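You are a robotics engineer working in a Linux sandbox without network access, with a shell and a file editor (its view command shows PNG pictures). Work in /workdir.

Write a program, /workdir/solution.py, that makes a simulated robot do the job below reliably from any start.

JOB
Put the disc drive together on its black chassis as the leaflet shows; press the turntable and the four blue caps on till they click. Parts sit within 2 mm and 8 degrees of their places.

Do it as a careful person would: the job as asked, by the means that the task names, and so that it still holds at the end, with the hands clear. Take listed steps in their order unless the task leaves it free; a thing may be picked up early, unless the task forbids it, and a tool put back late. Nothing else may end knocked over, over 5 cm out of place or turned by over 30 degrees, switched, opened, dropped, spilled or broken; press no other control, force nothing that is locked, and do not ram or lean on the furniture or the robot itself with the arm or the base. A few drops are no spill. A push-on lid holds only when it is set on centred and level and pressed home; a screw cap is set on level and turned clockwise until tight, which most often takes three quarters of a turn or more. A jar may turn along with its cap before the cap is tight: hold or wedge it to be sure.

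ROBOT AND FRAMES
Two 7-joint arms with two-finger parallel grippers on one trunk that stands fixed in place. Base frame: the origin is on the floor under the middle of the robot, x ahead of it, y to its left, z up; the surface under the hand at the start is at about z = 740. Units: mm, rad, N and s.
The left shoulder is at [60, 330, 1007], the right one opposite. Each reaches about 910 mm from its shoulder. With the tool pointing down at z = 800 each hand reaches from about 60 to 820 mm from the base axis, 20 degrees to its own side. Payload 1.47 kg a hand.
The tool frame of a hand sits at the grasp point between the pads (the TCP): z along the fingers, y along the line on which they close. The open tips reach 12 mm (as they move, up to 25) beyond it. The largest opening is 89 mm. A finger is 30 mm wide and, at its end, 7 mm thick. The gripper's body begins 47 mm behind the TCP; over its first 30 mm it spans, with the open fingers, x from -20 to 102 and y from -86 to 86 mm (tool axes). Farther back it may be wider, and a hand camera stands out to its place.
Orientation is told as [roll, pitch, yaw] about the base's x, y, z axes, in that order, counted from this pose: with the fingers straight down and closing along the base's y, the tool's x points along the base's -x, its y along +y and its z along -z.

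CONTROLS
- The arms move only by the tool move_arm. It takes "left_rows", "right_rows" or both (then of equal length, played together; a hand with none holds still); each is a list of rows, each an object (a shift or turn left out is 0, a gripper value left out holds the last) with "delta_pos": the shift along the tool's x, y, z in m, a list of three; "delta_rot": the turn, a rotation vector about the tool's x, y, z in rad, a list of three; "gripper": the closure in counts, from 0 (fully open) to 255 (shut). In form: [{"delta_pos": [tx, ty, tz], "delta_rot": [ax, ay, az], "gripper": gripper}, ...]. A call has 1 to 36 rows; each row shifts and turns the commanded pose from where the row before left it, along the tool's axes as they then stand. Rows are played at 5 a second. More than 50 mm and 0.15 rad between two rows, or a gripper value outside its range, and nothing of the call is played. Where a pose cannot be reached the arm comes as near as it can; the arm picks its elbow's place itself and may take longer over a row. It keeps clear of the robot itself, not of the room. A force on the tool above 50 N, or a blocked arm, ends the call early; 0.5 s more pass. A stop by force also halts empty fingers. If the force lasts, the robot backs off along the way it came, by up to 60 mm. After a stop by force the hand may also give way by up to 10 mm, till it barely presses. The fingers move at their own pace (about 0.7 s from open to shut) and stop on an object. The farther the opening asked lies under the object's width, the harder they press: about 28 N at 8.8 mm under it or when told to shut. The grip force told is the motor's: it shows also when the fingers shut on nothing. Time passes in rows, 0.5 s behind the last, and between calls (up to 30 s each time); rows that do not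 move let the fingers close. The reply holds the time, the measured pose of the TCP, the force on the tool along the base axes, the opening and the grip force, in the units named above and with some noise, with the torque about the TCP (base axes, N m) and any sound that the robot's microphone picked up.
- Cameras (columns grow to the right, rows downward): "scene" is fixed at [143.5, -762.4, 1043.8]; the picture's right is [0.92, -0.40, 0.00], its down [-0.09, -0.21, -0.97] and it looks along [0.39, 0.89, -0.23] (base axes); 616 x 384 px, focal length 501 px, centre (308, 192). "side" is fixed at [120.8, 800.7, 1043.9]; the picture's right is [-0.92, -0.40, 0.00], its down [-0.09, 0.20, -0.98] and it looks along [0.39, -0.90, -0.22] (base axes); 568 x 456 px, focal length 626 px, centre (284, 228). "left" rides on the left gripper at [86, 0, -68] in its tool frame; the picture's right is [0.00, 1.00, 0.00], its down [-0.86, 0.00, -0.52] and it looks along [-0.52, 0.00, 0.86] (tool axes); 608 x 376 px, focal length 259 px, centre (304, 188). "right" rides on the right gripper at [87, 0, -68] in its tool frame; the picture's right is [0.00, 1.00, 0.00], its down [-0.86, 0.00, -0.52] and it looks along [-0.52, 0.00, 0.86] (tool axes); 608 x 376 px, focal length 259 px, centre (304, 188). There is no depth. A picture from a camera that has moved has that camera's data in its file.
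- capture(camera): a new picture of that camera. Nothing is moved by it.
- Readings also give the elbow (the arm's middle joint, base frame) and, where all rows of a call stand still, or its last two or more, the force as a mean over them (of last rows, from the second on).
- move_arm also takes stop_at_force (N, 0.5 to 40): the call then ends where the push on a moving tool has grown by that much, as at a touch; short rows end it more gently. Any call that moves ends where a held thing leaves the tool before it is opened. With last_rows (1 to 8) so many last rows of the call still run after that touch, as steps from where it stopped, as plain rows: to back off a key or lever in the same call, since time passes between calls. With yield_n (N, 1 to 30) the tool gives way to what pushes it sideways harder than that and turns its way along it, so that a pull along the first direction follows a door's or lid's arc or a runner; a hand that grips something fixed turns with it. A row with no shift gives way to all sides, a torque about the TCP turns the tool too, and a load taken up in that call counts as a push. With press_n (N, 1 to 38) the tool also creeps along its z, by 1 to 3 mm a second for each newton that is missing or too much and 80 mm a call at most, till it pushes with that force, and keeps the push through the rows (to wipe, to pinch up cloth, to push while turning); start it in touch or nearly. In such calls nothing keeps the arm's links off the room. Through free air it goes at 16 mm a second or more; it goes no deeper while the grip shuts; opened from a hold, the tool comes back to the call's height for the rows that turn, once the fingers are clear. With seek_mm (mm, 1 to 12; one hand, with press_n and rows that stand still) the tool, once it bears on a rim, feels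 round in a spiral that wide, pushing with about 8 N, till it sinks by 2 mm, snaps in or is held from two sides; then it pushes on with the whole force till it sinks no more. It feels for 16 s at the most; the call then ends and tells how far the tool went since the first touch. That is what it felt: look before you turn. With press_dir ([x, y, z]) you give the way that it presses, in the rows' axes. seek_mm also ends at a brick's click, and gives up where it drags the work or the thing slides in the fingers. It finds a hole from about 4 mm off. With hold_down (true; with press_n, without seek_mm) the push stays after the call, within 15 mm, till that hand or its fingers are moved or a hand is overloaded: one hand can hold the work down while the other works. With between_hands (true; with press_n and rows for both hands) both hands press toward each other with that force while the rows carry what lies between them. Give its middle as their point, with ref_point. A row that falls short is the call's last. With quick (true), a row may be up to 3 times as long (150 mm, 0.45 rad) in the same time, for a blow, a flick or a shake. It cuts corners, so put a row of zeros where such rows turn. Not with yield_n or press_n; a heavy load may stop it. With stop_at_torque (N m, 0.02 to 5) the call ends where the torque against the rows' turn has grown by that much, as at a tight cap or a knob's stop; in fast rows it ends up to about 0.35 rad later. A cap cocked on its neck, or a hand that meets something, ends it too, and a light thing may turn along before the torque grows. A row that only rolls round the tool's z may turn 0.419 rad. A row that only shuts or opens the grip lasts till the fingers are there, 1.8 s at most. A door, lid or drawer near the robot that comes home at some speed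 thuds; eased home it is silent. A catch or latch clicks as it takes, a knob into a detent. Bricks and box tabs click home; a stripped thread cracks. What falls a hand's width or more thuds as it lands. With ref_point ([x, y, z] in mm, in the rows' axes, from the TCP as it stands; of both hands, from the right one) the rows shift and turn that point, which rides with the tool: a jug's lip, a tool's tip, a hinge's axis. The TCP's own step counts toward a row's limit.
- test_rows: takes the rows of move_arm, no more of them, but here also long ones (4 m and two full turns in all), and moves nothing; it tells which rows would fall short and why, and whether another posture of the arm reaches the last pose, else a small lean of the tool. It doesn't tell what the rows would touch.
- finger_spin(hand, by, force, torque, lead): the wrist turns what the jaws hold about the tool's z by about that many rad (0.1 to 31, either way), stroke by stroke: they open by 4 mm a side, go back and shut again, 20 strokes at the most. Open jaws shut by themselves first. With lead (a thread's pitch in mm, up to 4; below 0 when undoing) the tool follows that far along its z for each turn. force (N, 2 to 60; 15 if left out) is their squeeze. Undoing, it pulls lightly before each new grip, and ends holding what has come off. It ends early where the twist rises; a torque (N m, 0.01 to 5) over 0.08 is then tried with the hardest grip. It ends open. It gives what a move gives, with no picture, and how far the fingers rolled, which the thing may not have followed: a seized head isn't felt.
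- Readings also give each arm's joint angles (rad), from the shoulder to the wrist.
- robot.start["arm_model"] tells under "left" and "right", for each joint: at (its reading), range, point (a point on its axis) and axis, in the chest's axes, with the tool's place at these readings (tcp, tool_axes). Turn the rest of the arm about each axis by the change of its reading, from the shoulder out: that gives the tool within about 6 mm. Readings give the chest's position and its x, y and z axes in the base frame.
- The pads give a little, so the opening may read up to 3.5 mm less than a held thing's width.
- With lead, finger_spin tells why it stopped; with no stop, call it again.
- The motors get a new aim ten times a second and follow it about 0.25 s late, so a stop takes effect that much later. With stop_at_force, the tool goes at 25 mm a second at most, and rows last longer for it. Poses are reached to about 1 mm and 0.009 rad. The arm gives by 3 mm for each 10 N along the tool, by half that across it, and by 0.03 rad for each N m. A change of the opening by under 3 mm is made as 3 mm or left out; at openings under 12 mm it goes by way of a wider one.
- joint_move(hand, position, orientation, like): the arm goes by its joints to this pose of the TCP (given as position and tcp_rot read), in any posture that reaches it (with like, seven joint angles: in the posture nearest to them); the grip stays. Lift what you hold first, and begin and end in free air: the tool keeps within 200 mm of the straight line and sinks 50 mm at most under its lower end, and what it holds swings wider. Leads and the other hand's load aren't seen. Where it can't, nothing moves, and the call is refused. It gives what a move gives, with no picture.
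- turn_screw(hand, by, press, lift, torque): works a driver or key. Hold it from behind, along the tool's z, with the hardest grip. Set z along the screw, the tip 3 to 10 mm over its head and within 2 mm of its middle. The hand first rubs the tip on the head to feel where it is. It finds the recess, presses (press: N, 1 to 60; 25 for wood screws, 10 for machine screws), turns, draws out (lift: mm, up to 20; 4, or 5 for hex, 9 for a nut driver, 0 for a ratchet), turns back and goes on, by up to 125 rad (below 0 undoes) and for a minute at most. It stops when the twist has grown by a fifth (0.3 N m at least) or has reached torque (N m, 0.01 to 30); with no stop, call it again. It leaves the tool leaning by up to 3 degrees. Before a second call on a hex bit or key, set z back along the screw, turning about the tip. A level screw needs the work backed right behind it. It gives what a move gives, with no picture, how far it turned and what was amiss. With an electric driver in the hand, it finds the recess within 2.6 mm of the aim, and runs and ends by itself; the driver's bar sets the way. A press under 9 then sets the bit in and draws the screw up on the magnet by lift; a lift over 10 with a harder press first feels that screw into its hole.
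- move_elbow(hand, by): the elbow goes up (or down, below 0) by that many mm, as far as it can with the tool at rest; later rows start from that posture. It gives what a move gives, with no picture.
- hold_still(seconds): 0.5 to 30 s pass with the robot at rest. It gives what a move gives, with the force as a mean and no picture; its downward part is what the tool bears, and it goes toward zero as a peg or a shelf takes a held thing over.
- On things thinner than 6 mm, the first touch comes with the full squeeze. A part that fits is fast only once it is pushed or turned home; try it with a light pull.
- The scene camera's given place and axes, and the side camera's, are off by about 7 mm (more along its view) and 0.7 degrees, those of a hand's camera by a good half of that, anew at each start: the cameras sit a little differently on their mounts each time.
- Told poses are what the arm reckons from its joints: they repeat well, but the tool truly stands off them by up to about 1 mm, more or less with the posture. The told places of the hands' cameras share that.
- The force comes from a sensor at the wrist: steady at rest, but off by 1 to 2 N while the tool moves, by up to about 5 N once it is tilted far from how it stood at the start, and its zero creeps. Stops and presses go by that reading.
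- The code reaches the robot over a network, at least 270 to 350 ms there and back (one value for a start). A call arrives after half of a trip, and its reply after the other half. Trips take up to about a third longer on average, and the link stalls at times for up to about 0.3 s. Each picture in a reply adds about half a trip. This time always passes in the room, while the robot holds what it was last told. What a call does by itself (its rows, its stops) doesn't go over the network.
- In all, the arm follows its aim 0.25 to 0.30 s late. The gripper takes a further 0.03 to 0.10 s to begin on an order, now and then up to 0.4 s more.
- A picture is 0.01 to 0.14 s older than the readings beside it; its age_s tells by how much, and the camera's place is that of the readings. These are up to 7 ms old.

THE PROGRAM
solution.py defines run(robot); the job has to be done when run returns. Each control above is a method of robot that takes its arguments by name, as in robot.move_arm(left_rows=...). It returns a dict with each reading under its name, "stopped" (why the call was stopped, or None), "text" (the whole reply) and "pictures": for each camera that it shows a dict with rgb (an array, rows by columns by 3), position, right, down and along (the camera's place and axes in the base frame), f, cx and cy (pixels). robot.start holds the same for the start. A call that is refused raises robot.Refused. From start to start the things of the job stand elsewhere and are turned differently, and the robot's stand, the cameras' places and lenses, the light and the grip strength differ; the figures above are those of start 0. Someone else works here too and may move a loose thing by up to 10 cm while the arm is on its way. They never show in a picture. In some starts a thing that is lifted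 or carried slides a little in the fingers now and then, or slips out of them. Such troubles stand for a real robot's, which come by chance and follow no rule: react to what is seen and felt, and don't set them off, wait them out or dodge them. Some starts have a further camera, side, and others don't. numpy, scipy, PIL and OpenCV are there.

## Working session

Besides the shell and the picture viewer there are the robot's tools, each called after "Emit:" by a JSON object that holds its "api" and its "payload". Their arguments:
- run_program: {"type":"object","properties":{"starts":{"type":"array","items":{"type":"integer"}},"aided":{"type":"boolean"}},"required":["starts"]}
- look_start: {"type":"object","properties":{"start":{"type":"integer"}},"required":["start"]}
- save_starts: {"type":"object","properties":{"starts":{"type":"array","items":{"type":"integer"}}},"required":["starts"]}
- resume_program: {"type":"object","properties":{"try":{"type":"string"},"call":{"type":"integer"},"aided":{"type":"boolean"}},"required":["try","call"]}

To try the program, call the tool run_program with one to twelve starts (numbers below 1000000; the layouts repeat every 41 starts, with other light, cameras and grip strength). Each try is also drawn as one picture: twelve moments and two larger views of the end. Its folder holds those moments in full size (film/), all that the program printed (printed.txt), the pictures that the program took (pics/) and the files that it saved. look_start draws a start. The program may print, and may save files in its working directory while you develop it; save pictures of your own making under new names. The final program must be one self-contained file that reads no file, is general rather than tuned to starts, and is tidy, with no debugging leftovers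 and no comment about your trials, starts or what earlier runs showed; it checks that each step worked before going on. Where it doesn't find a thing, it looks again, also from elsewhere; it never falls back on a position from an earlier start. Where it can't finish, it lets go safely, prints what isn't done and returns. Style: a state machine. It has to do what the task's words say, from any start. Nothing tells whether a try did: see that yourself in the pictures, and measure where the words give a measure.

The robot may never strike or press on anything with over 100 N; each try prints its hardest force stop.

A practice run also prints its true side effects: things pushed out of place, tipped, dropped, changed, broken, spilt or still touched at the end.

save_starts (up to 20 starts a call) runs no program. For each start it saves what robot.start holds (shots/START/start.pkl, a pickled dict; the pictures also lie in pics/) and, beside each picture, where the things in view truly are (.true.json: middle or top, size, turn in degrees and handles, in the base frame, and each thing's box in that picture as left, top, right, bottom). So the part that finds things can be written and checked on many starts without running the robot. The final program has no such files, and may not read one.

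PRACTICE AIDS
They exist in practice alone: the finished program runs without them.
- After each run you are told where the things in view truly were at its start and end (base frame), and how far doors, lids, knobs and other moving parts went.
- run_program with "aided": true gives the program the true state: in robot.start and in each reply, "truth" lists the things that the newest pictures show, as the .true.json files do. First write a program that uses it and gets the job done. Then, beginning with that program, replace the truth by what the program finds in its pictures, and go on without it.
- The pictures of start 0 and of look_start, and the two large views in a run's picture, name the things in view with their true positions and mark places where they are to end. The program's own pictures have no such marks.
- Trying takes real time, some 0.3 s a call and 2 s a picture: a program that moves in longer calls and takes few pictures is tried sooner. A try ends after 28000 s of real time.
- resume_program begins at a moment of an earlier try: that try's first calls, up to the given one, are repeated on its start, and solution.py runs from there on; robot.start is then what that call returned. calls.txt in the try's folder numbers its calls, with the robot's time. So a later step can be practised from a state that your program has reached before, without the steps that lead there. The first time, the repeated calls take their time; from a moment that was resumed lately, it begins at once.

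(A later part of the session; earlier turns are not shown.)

View /tmp/a.png

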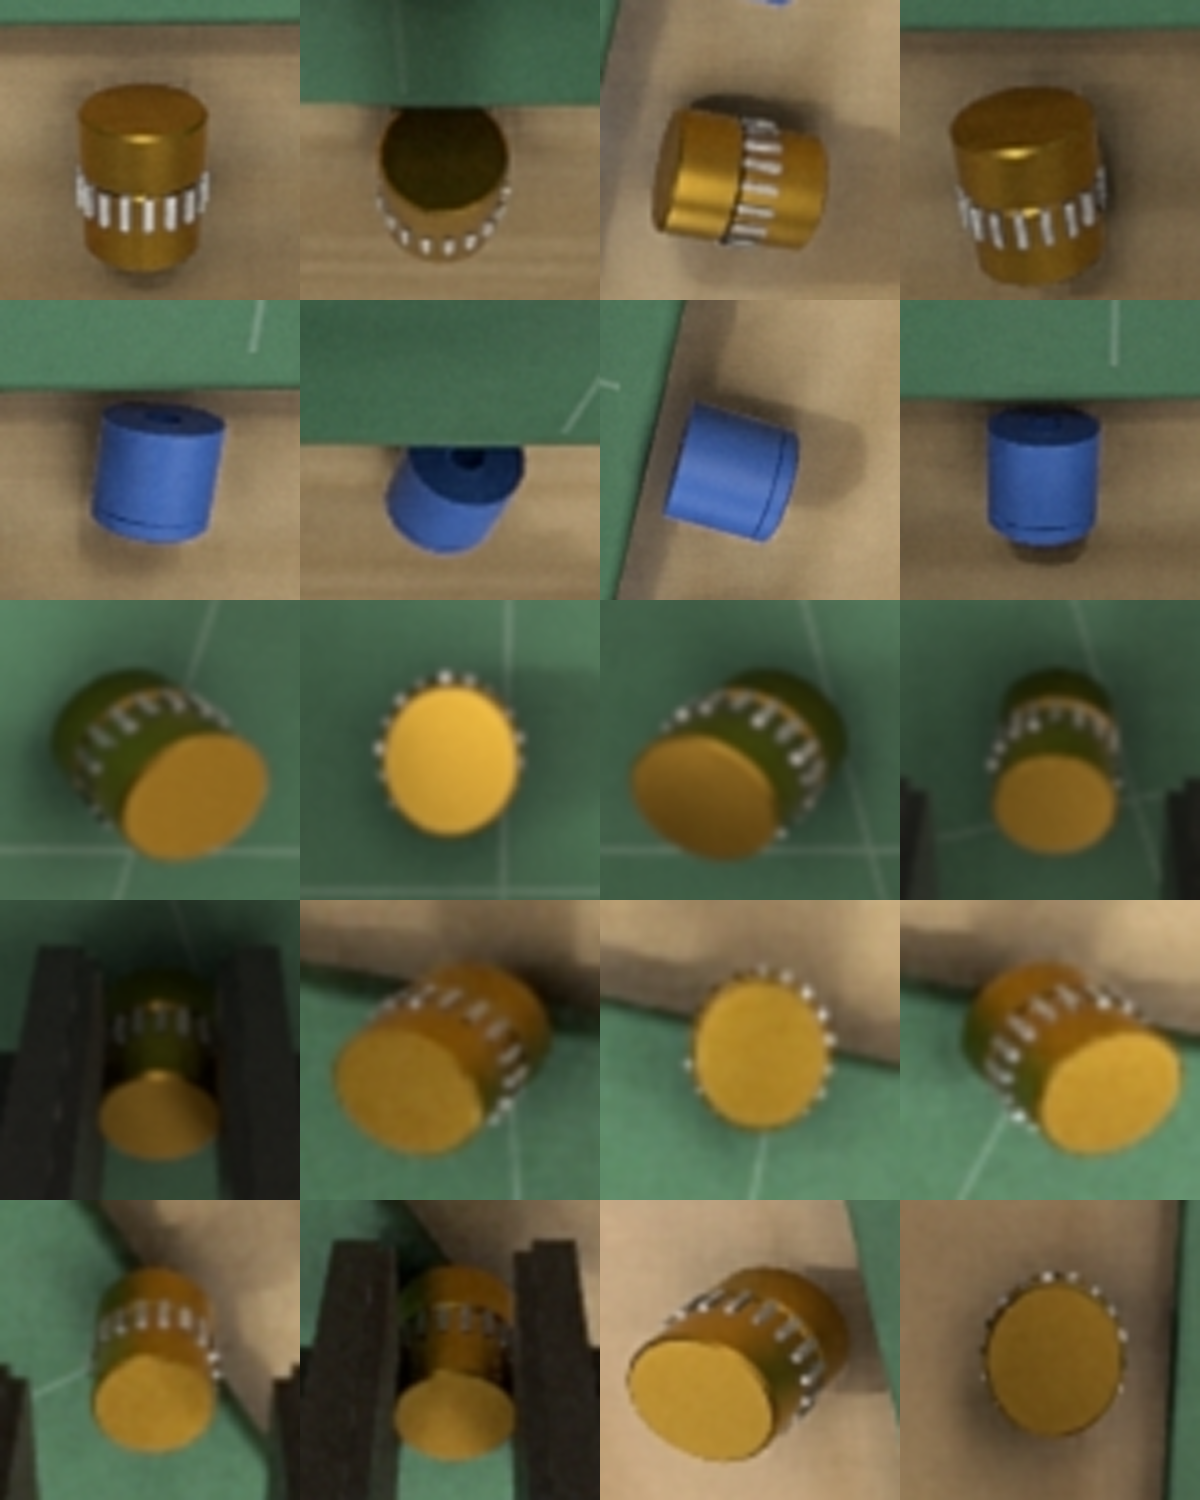

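```bash
cd /workdir; ls -la src dev; cat src/a_head.py src/b_shapes.py src/c_models.py
```

```text
dev:
total 156
drwxr-xr-x 2 agent agent 4096 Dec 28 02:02 .
drwxr-xr-x 8 agent agent 4096 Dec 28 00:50 ..
-rw-r--r-- 1 agent agent  509 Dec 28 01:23 a1.py
-rw-r--r-- 1 agent agent  665 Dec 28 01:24 a2.py
-rw-r--r-- 1 agent agent 2201 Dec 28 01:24 a3.py
-rw-r--r-- 1 agent agent 2090 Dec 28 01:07 boards.pkl
-rw-r--r-- 1 agent agent  409 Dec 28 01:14 build.py
-rw-r--r-- 1 agent agent 1349 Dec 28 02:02 h1.py
-rw-r--r-- 1 agent agent 1176 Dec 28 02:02 h2.py
-rw-r--r-- 1 agent agent 3874 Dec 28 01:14 hooks.py
-rw-r--r-- 1 agent agent 2453 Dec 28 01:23 lib.py
-rw-r--r-- 1 agent agent 1286 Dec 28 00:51 m1.py
-rw-r--r-- 1 agent agent 1700 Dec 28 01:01 m10.py
-rw-r--r-- 1 agent agent 1087 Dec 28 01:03 m11.py
-rw-r--r-- 1 agent agent 1332 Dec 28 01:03 m12.py
-rw-r--r-- 1 agent agent  177 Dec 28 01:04 m13.py
-rw-r--r-- 1 agent agent  525 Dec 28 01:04 m14.py
-rw-r--r-- 1 agent agent 2123 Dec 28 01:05 m15.py
-rw-r--r-- 1 agent agent 1112 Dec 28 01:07 m16.py
-rw-r--r-- 1 agent agent 1011 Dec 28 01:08 m17.py
-rw-r--r-- 1 agent agent 1006 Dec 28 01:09 m18.py
-rw-r--r-- 1 agent agent 2172 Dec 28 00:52 m2.py
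-rw-r--r-- 1 agent agent 1198 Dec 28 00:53 m3.py
-rw-r--r-- 1 agent agent  737 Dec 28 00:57 m4.py
-rw-r--r-- 1 agent agent  599 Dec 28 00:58 m5.py
-rw-r--r-- 1 agent agent 1338 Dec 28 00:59 m6.py
-rw-r--r-- 1 agent agent 1626 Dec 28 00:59 m7.py
-rw-r--r-- 1 agent agent  619 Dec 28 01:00 m8.py
-rw-r--r-- 1 agent agent  466 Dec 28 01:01 m9.py
-rw-r--r-- 1 agent agent 5142 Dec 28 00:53 meas.py
-rw-r--r-- 1 agent agent  613 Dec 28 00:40 mont.py
-rw-r--r-- 1 agent agent  534 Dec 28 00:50 ortho.py
-rw-r--r-- 1 agent agent 1414 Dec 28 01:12 p1.py
-rw-r--r-- 1 agent agent  871 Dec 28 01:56 s1.py
-rw-r--r-- 1 agent agent 1842 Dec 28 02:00 s2.py
-rw-r--r-- 1 agent agent  272 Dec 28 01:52 tr.sh
-rw-r--r-- 1 agent agent 1516 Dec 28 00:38 x0.py
-rw-r--r-- 1 agent agent 2352 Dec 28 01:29 x_truth.py

src:
total 80
drwxr-xr-x 2 agent agent  4096 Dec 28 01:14 .
drwxr-xr-x 8 agent agent  4096 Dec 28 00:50 ..
-rw-r--r-- 1 agent agent  2426 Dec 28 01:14 a_head.py
-rw-r--r-- 1 agent agent  4931 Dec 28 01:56 b_shapes.py
-rw-r--r-- 1 agent agent  6194 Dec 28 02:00 c_models.py
-rw-r--r-- 1 agent agent 10613 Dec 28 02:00 d_vision.py
-rw-r--r-- 1 agent agent  9890 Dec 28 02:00 e_find.py
-rw-r--r-- 1 agent agent  7013 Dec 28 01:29 f_arm.py
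-rw-r--r-- 1 agent agent  5679 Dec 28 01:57 g_plan.py
-rw-r--r-- 1 agent agent  8210 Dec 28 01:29 h_job.py
"""Assembles the disc drive: a state machine over model-based hand-camera vision and guarded moves.

Lengths are in mm, angles in rad, forces in N. Poses are 4 x 4 matrices in the base frame.
"""
import itertools
from dataclasses import dataclass
from functools import cache

import cv2
import numpy as np
from scipy import ndimage
from scipy.spatial.transform import Rotation

# ---------------------------------------------------------------- poses

X, Y, Z = np.eye(3)


def unit(v):
    return v / np.maximum(np.linalg.norm(v, axis=-1, keepdims=True), 1e-9)


def turn(vector):
    return Rotation.from_rotvec(vector).as_matrix()


def turn_vector(matrix):
    return Rotation.from_matrix(matrix).as_rotvec()


def pose(place=(0, 0, 0), axes=np.eye(3)):
    matrix = np.eye(4)
    matrix[:3, :3], matrix[:3, 3] = axes, place
    return matrix


def inverse(frame):
    return pose(-frame[:3, :3].T @ frame[:3, 3], frame[:3, :3].T)


def apply(frame, points):
    return np.asarray(points, float) @ frame[:3, :3].T + frame[:3, 3]


def shifted(frame, by):
    return pose(frame[:3, 3] + by, frame[:3, :3])


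def nudged(frame, step):
    """The frame shifted by step[:3] and turned about its origin by step[3:], along the outer axes."""
    return pose(frame[:3, 3] + step[:3], turn(step[3:]) @ frame[:3, :3])


def difference(frame, origin):
    """The step that nudges origin onto frame."""
    return np.r_[frame[:3, 3] - origin[:3, 3], turn_vector(frame[:3, :3] @ origin[:3, :3].T)]


def spun(frame, angle):
    """The frame turned about its own z."""
    return frame @ pose(axes=turn(Z * angle))


def tilt_of(frame):
    return np.arccos(np.clip(frame[..., 2, 2], -1, 1))


def heading(angle):
    return np.array([np.cos(angle), np.sin(angle), 0.0])


def bearing(vector):
    return np.arctan2(vector[..., 1], vector[..., 0])


def wrap(angle, period=2 * np.pi):
    return (angle + period / 2) % period - period / 2


def angle_between(a, b):
    return np.arccos(np.clip(unit(a) @ unit(b), -1, 1))


def tipped_to(axis):
    """The least turn that takes the vertical to this axis."""
    normal = np.cross(Z, axis)
    return turn((unit(normal) if np.linalg.norm(normal) > 1e-6 else X) * angle_between(Z, axis))


def tool_axes(yaw, lean=0.0):
    """Fingers down, turned by yaw; a lean above 0 points them away from the camera's side."""
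    return turn(Z * yaw) @ turn(-Y * lean) @ np.diag([-1.0, 1.0, -1.0])

# ---------------------------------------------------------------- shapes

SPACING = 1.6
SKIN = 0.12


def along_line(start, end):
    """Evenly spread points on a line, and its direction at each."""
    start, end = np.array(start, float), np.array(end, float)
    count = int(np.clip(np.linalg.norm(end - start) / SPACING, 1, 40))
    share = (np.arange(count)[:, None] + 0.5) / count
    return start + share * (end - start), np.tile(unit(end - start), (count, 1))


def joined(pieces):
    return tuple(np.concatenate(column) for column in zip(*pieces))


def lattice(*values):
    return np.stack(np.meshgrid(*values, indexing="ij"), -1).reshape(-1, len(values)).astype(float)


def slab(start, ray, low, high):
    """Where rays enter and leave the space between two bounds, as shares of their length."""
    ray = np.where(np.abs(ray) < 1e-9, 1e-9, ray)
    a, b = (low - start) / ray, (high - start) / ray
    return np.minimum(a, b), np.maximum(a, b)


class Marks:
    """Edges without a solid behind them: holes, grooves and printed lines."""

    def __init__(self, *curves):
        self.lines = joined(curves)
        self.low, self.high = self.lines[0].min(0), self.lines[0].max(0)

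    def edges(self, eye):
        return self.lines


def circle(radius, height, at=(0, 0)):
    angles = np.linspace(0, 2 * np.pi, int(np.clip(radius * 6, 12, 48)), endpoint=False)
    outward = np.stack([np.cos(angles), np.sin(angles), 0 * angles], 1)
    return (*at, height) + radius * outward, np.cross(Z, outward)


class Cylinder:
    def __init__(self, radius, bottom, top, paint=(), at=(0, 0)):
        self.radius, self.paint, self.at = radius, paint, np.array([*at, 0.0])
        self.low, self.high = self.at + (-radius, -radius, bottom), self.at + (radius, radius, top)
        self.rims = [circle(radius, bottom, at), circle(radius, top, at)]

    def edges(self, eye):
        offset = (eye - self.at)[:2]
        if np.linalg.norm(offset) < 1.3 * self.radius:
            return joined(self.rims)
        spread = np.arccos(self.radius / np.linalg.norm(offset))
        feet = [self.at + self.radius * heading(bearing(offset) + side * spread) for side in (-1, 1)]
        return joined(self.rims + [along_line(foot + Z * self.low[2], foot + Z * self.high[2]) for foot in feet])

    def entry(self, eye, points):
        """The share of the way from the eye to each point at which the solid begins (inf: missed)."""
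        start, ray = eye - self.at, points - eye
        first, last = slab(start[2], ray[:, 2], self.low[2] + SKIN, self.high[2] - SKIN)
        a = np.maximum((ray[:, :2] ** 2).sum(1), 1e-9)
        b = ray[:, :2] @ start[:2]
        square = b * b - a * (start[:2] @ start[:2] - (self.radius - SKIN) ** 2)
        root = np.sqrt(np.maximum(square, 0))
        first, last = np.maximum(first, (-b - root) / a), np.minimum(last, (-b + root) / a)
        return np.where((square > 0) & (first < last) & (last > 0), first, np.inf)


class Box:
    def __init__(self, length, width, bottom, top, paint=(), at=(0, 0)):
        self.low = np.array([at[0] - length / 2, at[1] - width / 2, bottom], float)
        self.high = np.array([at[0] + length / 2, at[1] + width / 2, top], float)
        self.paint = paint
        corners = lattice(*zip(self.low, self.high))
        self.lines = joined([along_line(corners[i], corners[i | bit])
                             for bit in (1, 2, 4) for i in range(8) if not i & bit])

    def edges(self, eye):
        return self.lines

    def entry(self, eye, points):
        first, last = slab(eye, points - eye, self.low + SKIN, self.high - SKIN)
        first, last = first.max(1), last.min(1)
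        return np.where((first < last) & (last > 0), first, np.inf)


class Shape:
    """A thing built of upright cylinders, boxes and marks, in its own frame."""

    def __init__(self, *pieces):
        self.pieces = pieces
        self.solids = [piece for piece in pieces if not isinstance(piece, Marks)]
        self.low = np.min([piece.low for piece in pieces], 0)
        self.high = np.max([piece.high for piece in pieces], 0)
        self.middle = (self.low + self.high) / 2
        self.hull = joined([piece.edges(Z * 1e3) for piece in pieces])[0]

    def entries(self, eye, points):
        return np.array([solid.entry(eye, points) for solid in self.solids]).reshape(len(self.solids), len(points))

    def hides(self, eye, points):
        first, last = slab(eye, points - eye, self.low, self.high)
        hidden = first.max(1) < last.min(1)
        if hidden.any():
            hidden[hidden] = (self.entries(eye, points[hidden]) < 1).any(0)
        return hidden

    def edges(self, eye):
        """The points of the edges and outlines that the eye sees, and their directions."""
        points, directions = joined([piece.edges(eye) for piece in self.pieces])
        seen = ~self.hides(eye, points)
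        return points[seen], directions[seen]

# ---------------------------------------------------------------- the gripper and the kit

GREEN, WOOD, ORANGE, GOLD, BLUE, RED, LIGHT, DARK = range(8)
GREY = (LIGHT, DARK)
TABLE = 740.0
WIDEST, RELEASE = 88.8, 6.0


def tip_reach(opening):
    """How far the fingertips stand beyond the TCP."""
    return np.sqrt(55 ** 2 - (opening / 2 - 9.4) ** 2) - 30


def gripper_outline(opening):
    """Boxes that cover the fingers and their links in the hand camera's picture."""
    tip, half = tip_reach(opening), opening / 2
    boxes = ((31, -0.1, 8.3, 0, 60), (26, 3, 10, 14, 60), (38, 3, 24, 37, 80))
    return Shape(*[Box(length, thickness, tip - far, tip - near, at=(0, side * (half + inner + thickness / 2)))
                   for side in (-1, 1) for length, inner, thickness, near, far in boxes])


def gripper_points(width):
    """Points on the gripper, from gripping this width to letting it go; those farther up have room to spare."""
    tip, half = tip_reach(width), width / 2
    across = half + np.array([0.5, 4, 7, 7 + RELEASE / 2])
    points = np.vstack([lattice(np.linspace(-15, 15, 11), across, [tip]),
                        lattice((-15, 15), across[::3], tip - np.arange(4, 37, 4)),
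                        lattice((-12, 0, 12), [half + 15], [tip - 16]),
                        lattice((-20, 0, 20), [half + 24], [tip - 36]),
                        lattice((-22, 22), (0, 30, half + 50), [-42]),
                        lattice((-42, 42), (0, 30, 60), (-62, -100)),
                        lattice((68, 90, 110), (0, 22), (-44, -70, -95)),
                        lattice([-66], (0, 28), (-102, -135, -168)),
                        lattice((-52, 0, 52), (0, 52), (-190, -240, -290))])
    return np.vstack([points, points * (1, -1, 1)])


FINGER_LINES = (((15, 47.5, 10.2), (15, 51.3, 10.2)), ((15, 52.2, 10), (15, 52.2, -2)),
                ((12, 45, 10.9), (-12, 45, 10.9)), ((-15, 44.8, 6), (-15, 44.8, -23)))
OPEN_FINGERS = Shape(Marks(*[along_line(*np.multiply(ends, (1, side, 1))) for side in (-1, 1) for ends in FINGER_LINES]))

POSTS = [(55, 41), (-55, 41), (-55, -41), (55, -41)]
BIG_RING, SMALL_RING, SLED_BED = (-33, 4), (-27.5, -30.8), (22, 4)
SMALL_PIN, LARGE_PIN = (-10.45, -33.15), (12.05, -29.15)

BOARD = Shape(Box(700, 310, -8, 0), *[Box(10, 70, -1, 7, at=(x, 50)) for x in (-176, -254)],
              Cylinder(5.5, -1, 2, at=(338, 143)))
LEAFLET = Shape(Box(460, 320, -3, 3, at=(0, 160)))
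LEAFLET_SLOPE = np.radians(61)
CHASSIS = Shape(Box(156, 126, 0, 4, GREY),
                *[Box(156, 3, 0, 11, GREY, (0, y)) for y in (-61.5, 61.5)],
                *[Box(3, 126, 0, 11, GREY, (x, 0)) for x in (-76.5, 76.5)],
                *[Cylinder(2, 3, 26, at=at) for at in POSTS])
DECK = Shape(Box(128, 98, 1.2, 1.5, GREY), Box(40, 4, 1, 17, at=(0, 45)),
             Cylinder(14.1, 1, 7.5, at=BIG_RING), Cylinder(9.9, 1, 7.4, at=SMALL_RING),
             *[Cylinder(radius, 1, top, at=at) for at in (SMALL_PIN, LARGE_PIN) for radius, top in ((4, 9), (1.4, 19))],
             *[Box(4, 7, 1, 11, (DARK,), (x, y)) for x in (-5, 49) for y in (-8, 16)],
             *[Box(52, 2.4, 7.8, 9.6, at=(22, y)) for y in (-8, 16)],
             Marks(circle(12.7, 7.5, BIG_RING), circle(8.7, 7.4, SMALL_RING), *[circle(2.5, 1.5, at) for at in POSTS]))
DAMPER = Shape(Cylinder(7.5, 0, 3.5, (ORANGE,)), Cylinder(6, 3, 9, (ORANGE,)), Cylinder(7.5, 8.5, 12.3, (ORANGE,)),
               Marks(circle(2.1, 0), circle(2.1, 12.3)))
SPINDLE_MOTOR = Shape(Cylinder(11.8, 0, 15.2, (*GREY, GREEN, WOOD)), Cylinder(4, 14, 16.5, (GOLD, WOOD)), Cylinder(1.4, 15, 24.5))
FEED_MOTOR = Shape(Cylinder(7.9, 0, 8, (GOLD,)), Cylinder(7.6, 7.5, 19, (GOLD,)))
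SLED = Shape(Box(26, 36, 4.7, 16.8, (GOLD,)), *[Box(26, 4, 0, 5, (GOLD,), (0, y)) for y in (-16, 16)],
             Cylinder(5, 16, 17.5, (BLUE, *GREY)))
SMALL_GEAR = Shape(Cylinder(8.6, 0, 5, (RED,)), Cylinder(6, 4, 13.2, (RED,)), Marks(circle(1.6, 0), circle(1.6, 13.2)))
LARGE_GEAR = Shape(Cylinder(12.2, 0, 5, (LIGHT,)), Cylinder(6, 4, 13.2, (LIGHT,)), Marks(circle(1.6, 0), circle(1.6, 13.2)))
TURNTABLE = Shape(Cylinder(15, 0, 5.8, GREY), Cylinder(7.5, 5, 11.7, (DARK,)), Marks(circle(10.5, 5.8), circle(1.6, 0)))
CAP = Shape(Cylinder(7, 0, 13, (BLUE,)), Marks(circle(2.3, 0), circle(7, 10.5)))


@dataclass(eq=False)
class Kind:
    """A kind of part. A hold is (yaw of the fingers, width, lowest and highest height to grip, length to grip)."""
    name: str
    shape: Shape
    tints: tuple
    holds: tuple
    sides: int = 0
    handle: tuple = (0, 0)
    reversible: bool = False


DAMPERS = Kind("damper", DAMPER, (ORANGE,), ((0, 15, 0, 12, 0),), reversible=True)
DECKS = Kind("deck", DECK, GREY, ((0, 4, 1.5, 17, 40), (np.pi / 2, 40, 1.5, 17, 4)), sides=1, handle=(0, 45))
SPINDLE_MOTORS = Kind("spindle motor", SPINDLE_MOTOR, GREY, ((0, 24, 0, 15, 0),))
FEED_MOTORS = Kind("feed motor", FEED_MOTOR, (GOLD,), ((0, 16, 0, 19, 0),))
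SLEDS = Kind("sled", SLED, (GOLD,), ((np.pi / 2, 26, 0, 16, 36), (0, 36, 0, 16, 26)), sides=2)
SMALL_GEARS = Kind("small gear", SMALL_GEAR, (RED,), ((0, 12, 5, 13, 0),))
LARGE_GEARS = Kind("large gear", LARGE_GEAR, GREY, ((0, 12, 5, 13, 0),))
TURNTABLES = Kind("turntable", TURNTABLE, GREY, ((0, 15, 5.8, 11.7, 0), (0, 30, 0, 5.8, 0)))
CAPS = Kind("cap", CAP, (BLUE,), ((0, 14, 0, 13, 0),))
SMALL_KINDS = (DAMPERS, SPINDLE_MOTORS, FEED_MOTORS, SLEDS, SMALL_GEARS, LARGE_GEARS, TURNTABLES, CAPS)


@dataclass(eq=False)
class Seat:
    """Where a part belongs: its place on a base, and how far above that it first meets what guides it."""
    kind: Kind
    base: Shape
    place: tuple
    mouth: float
    clicks: bool = False


SEATS = [*[Seat(DAMPERS, CHASSIS, (*at, 4), 23) for at in POSTS],
         Seat(DECKS, CHASSIS, (0, 0, 16), 11),
         Seat(SPINDLE_MOTORS, DECK, (*BIG_RING, 1.5), 6),
         Seat(FEED_MOTORS, DECK, (*SMALL_RING, 1.5), 6),
         Seat(SLEDS, DECK, (*SLED_BED, 3.2), 7),
         Seat(SMALL_GEARS, DECK, (*SMALL_PIN, 8.2), 11.5),
         Seat(LARGE_GEARS, DECK, (*LARGE_PIN, 8.2), 11.5),
         Seat(TURNTABLES, SPINDLE_MOTOR, (0, 0, 16.5), 8.5, clicks=True),
         *[Seat(CAPS, CHASSIS, (*at, 17.5), 9.5, clicks=True) for at in POSTS]]
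```

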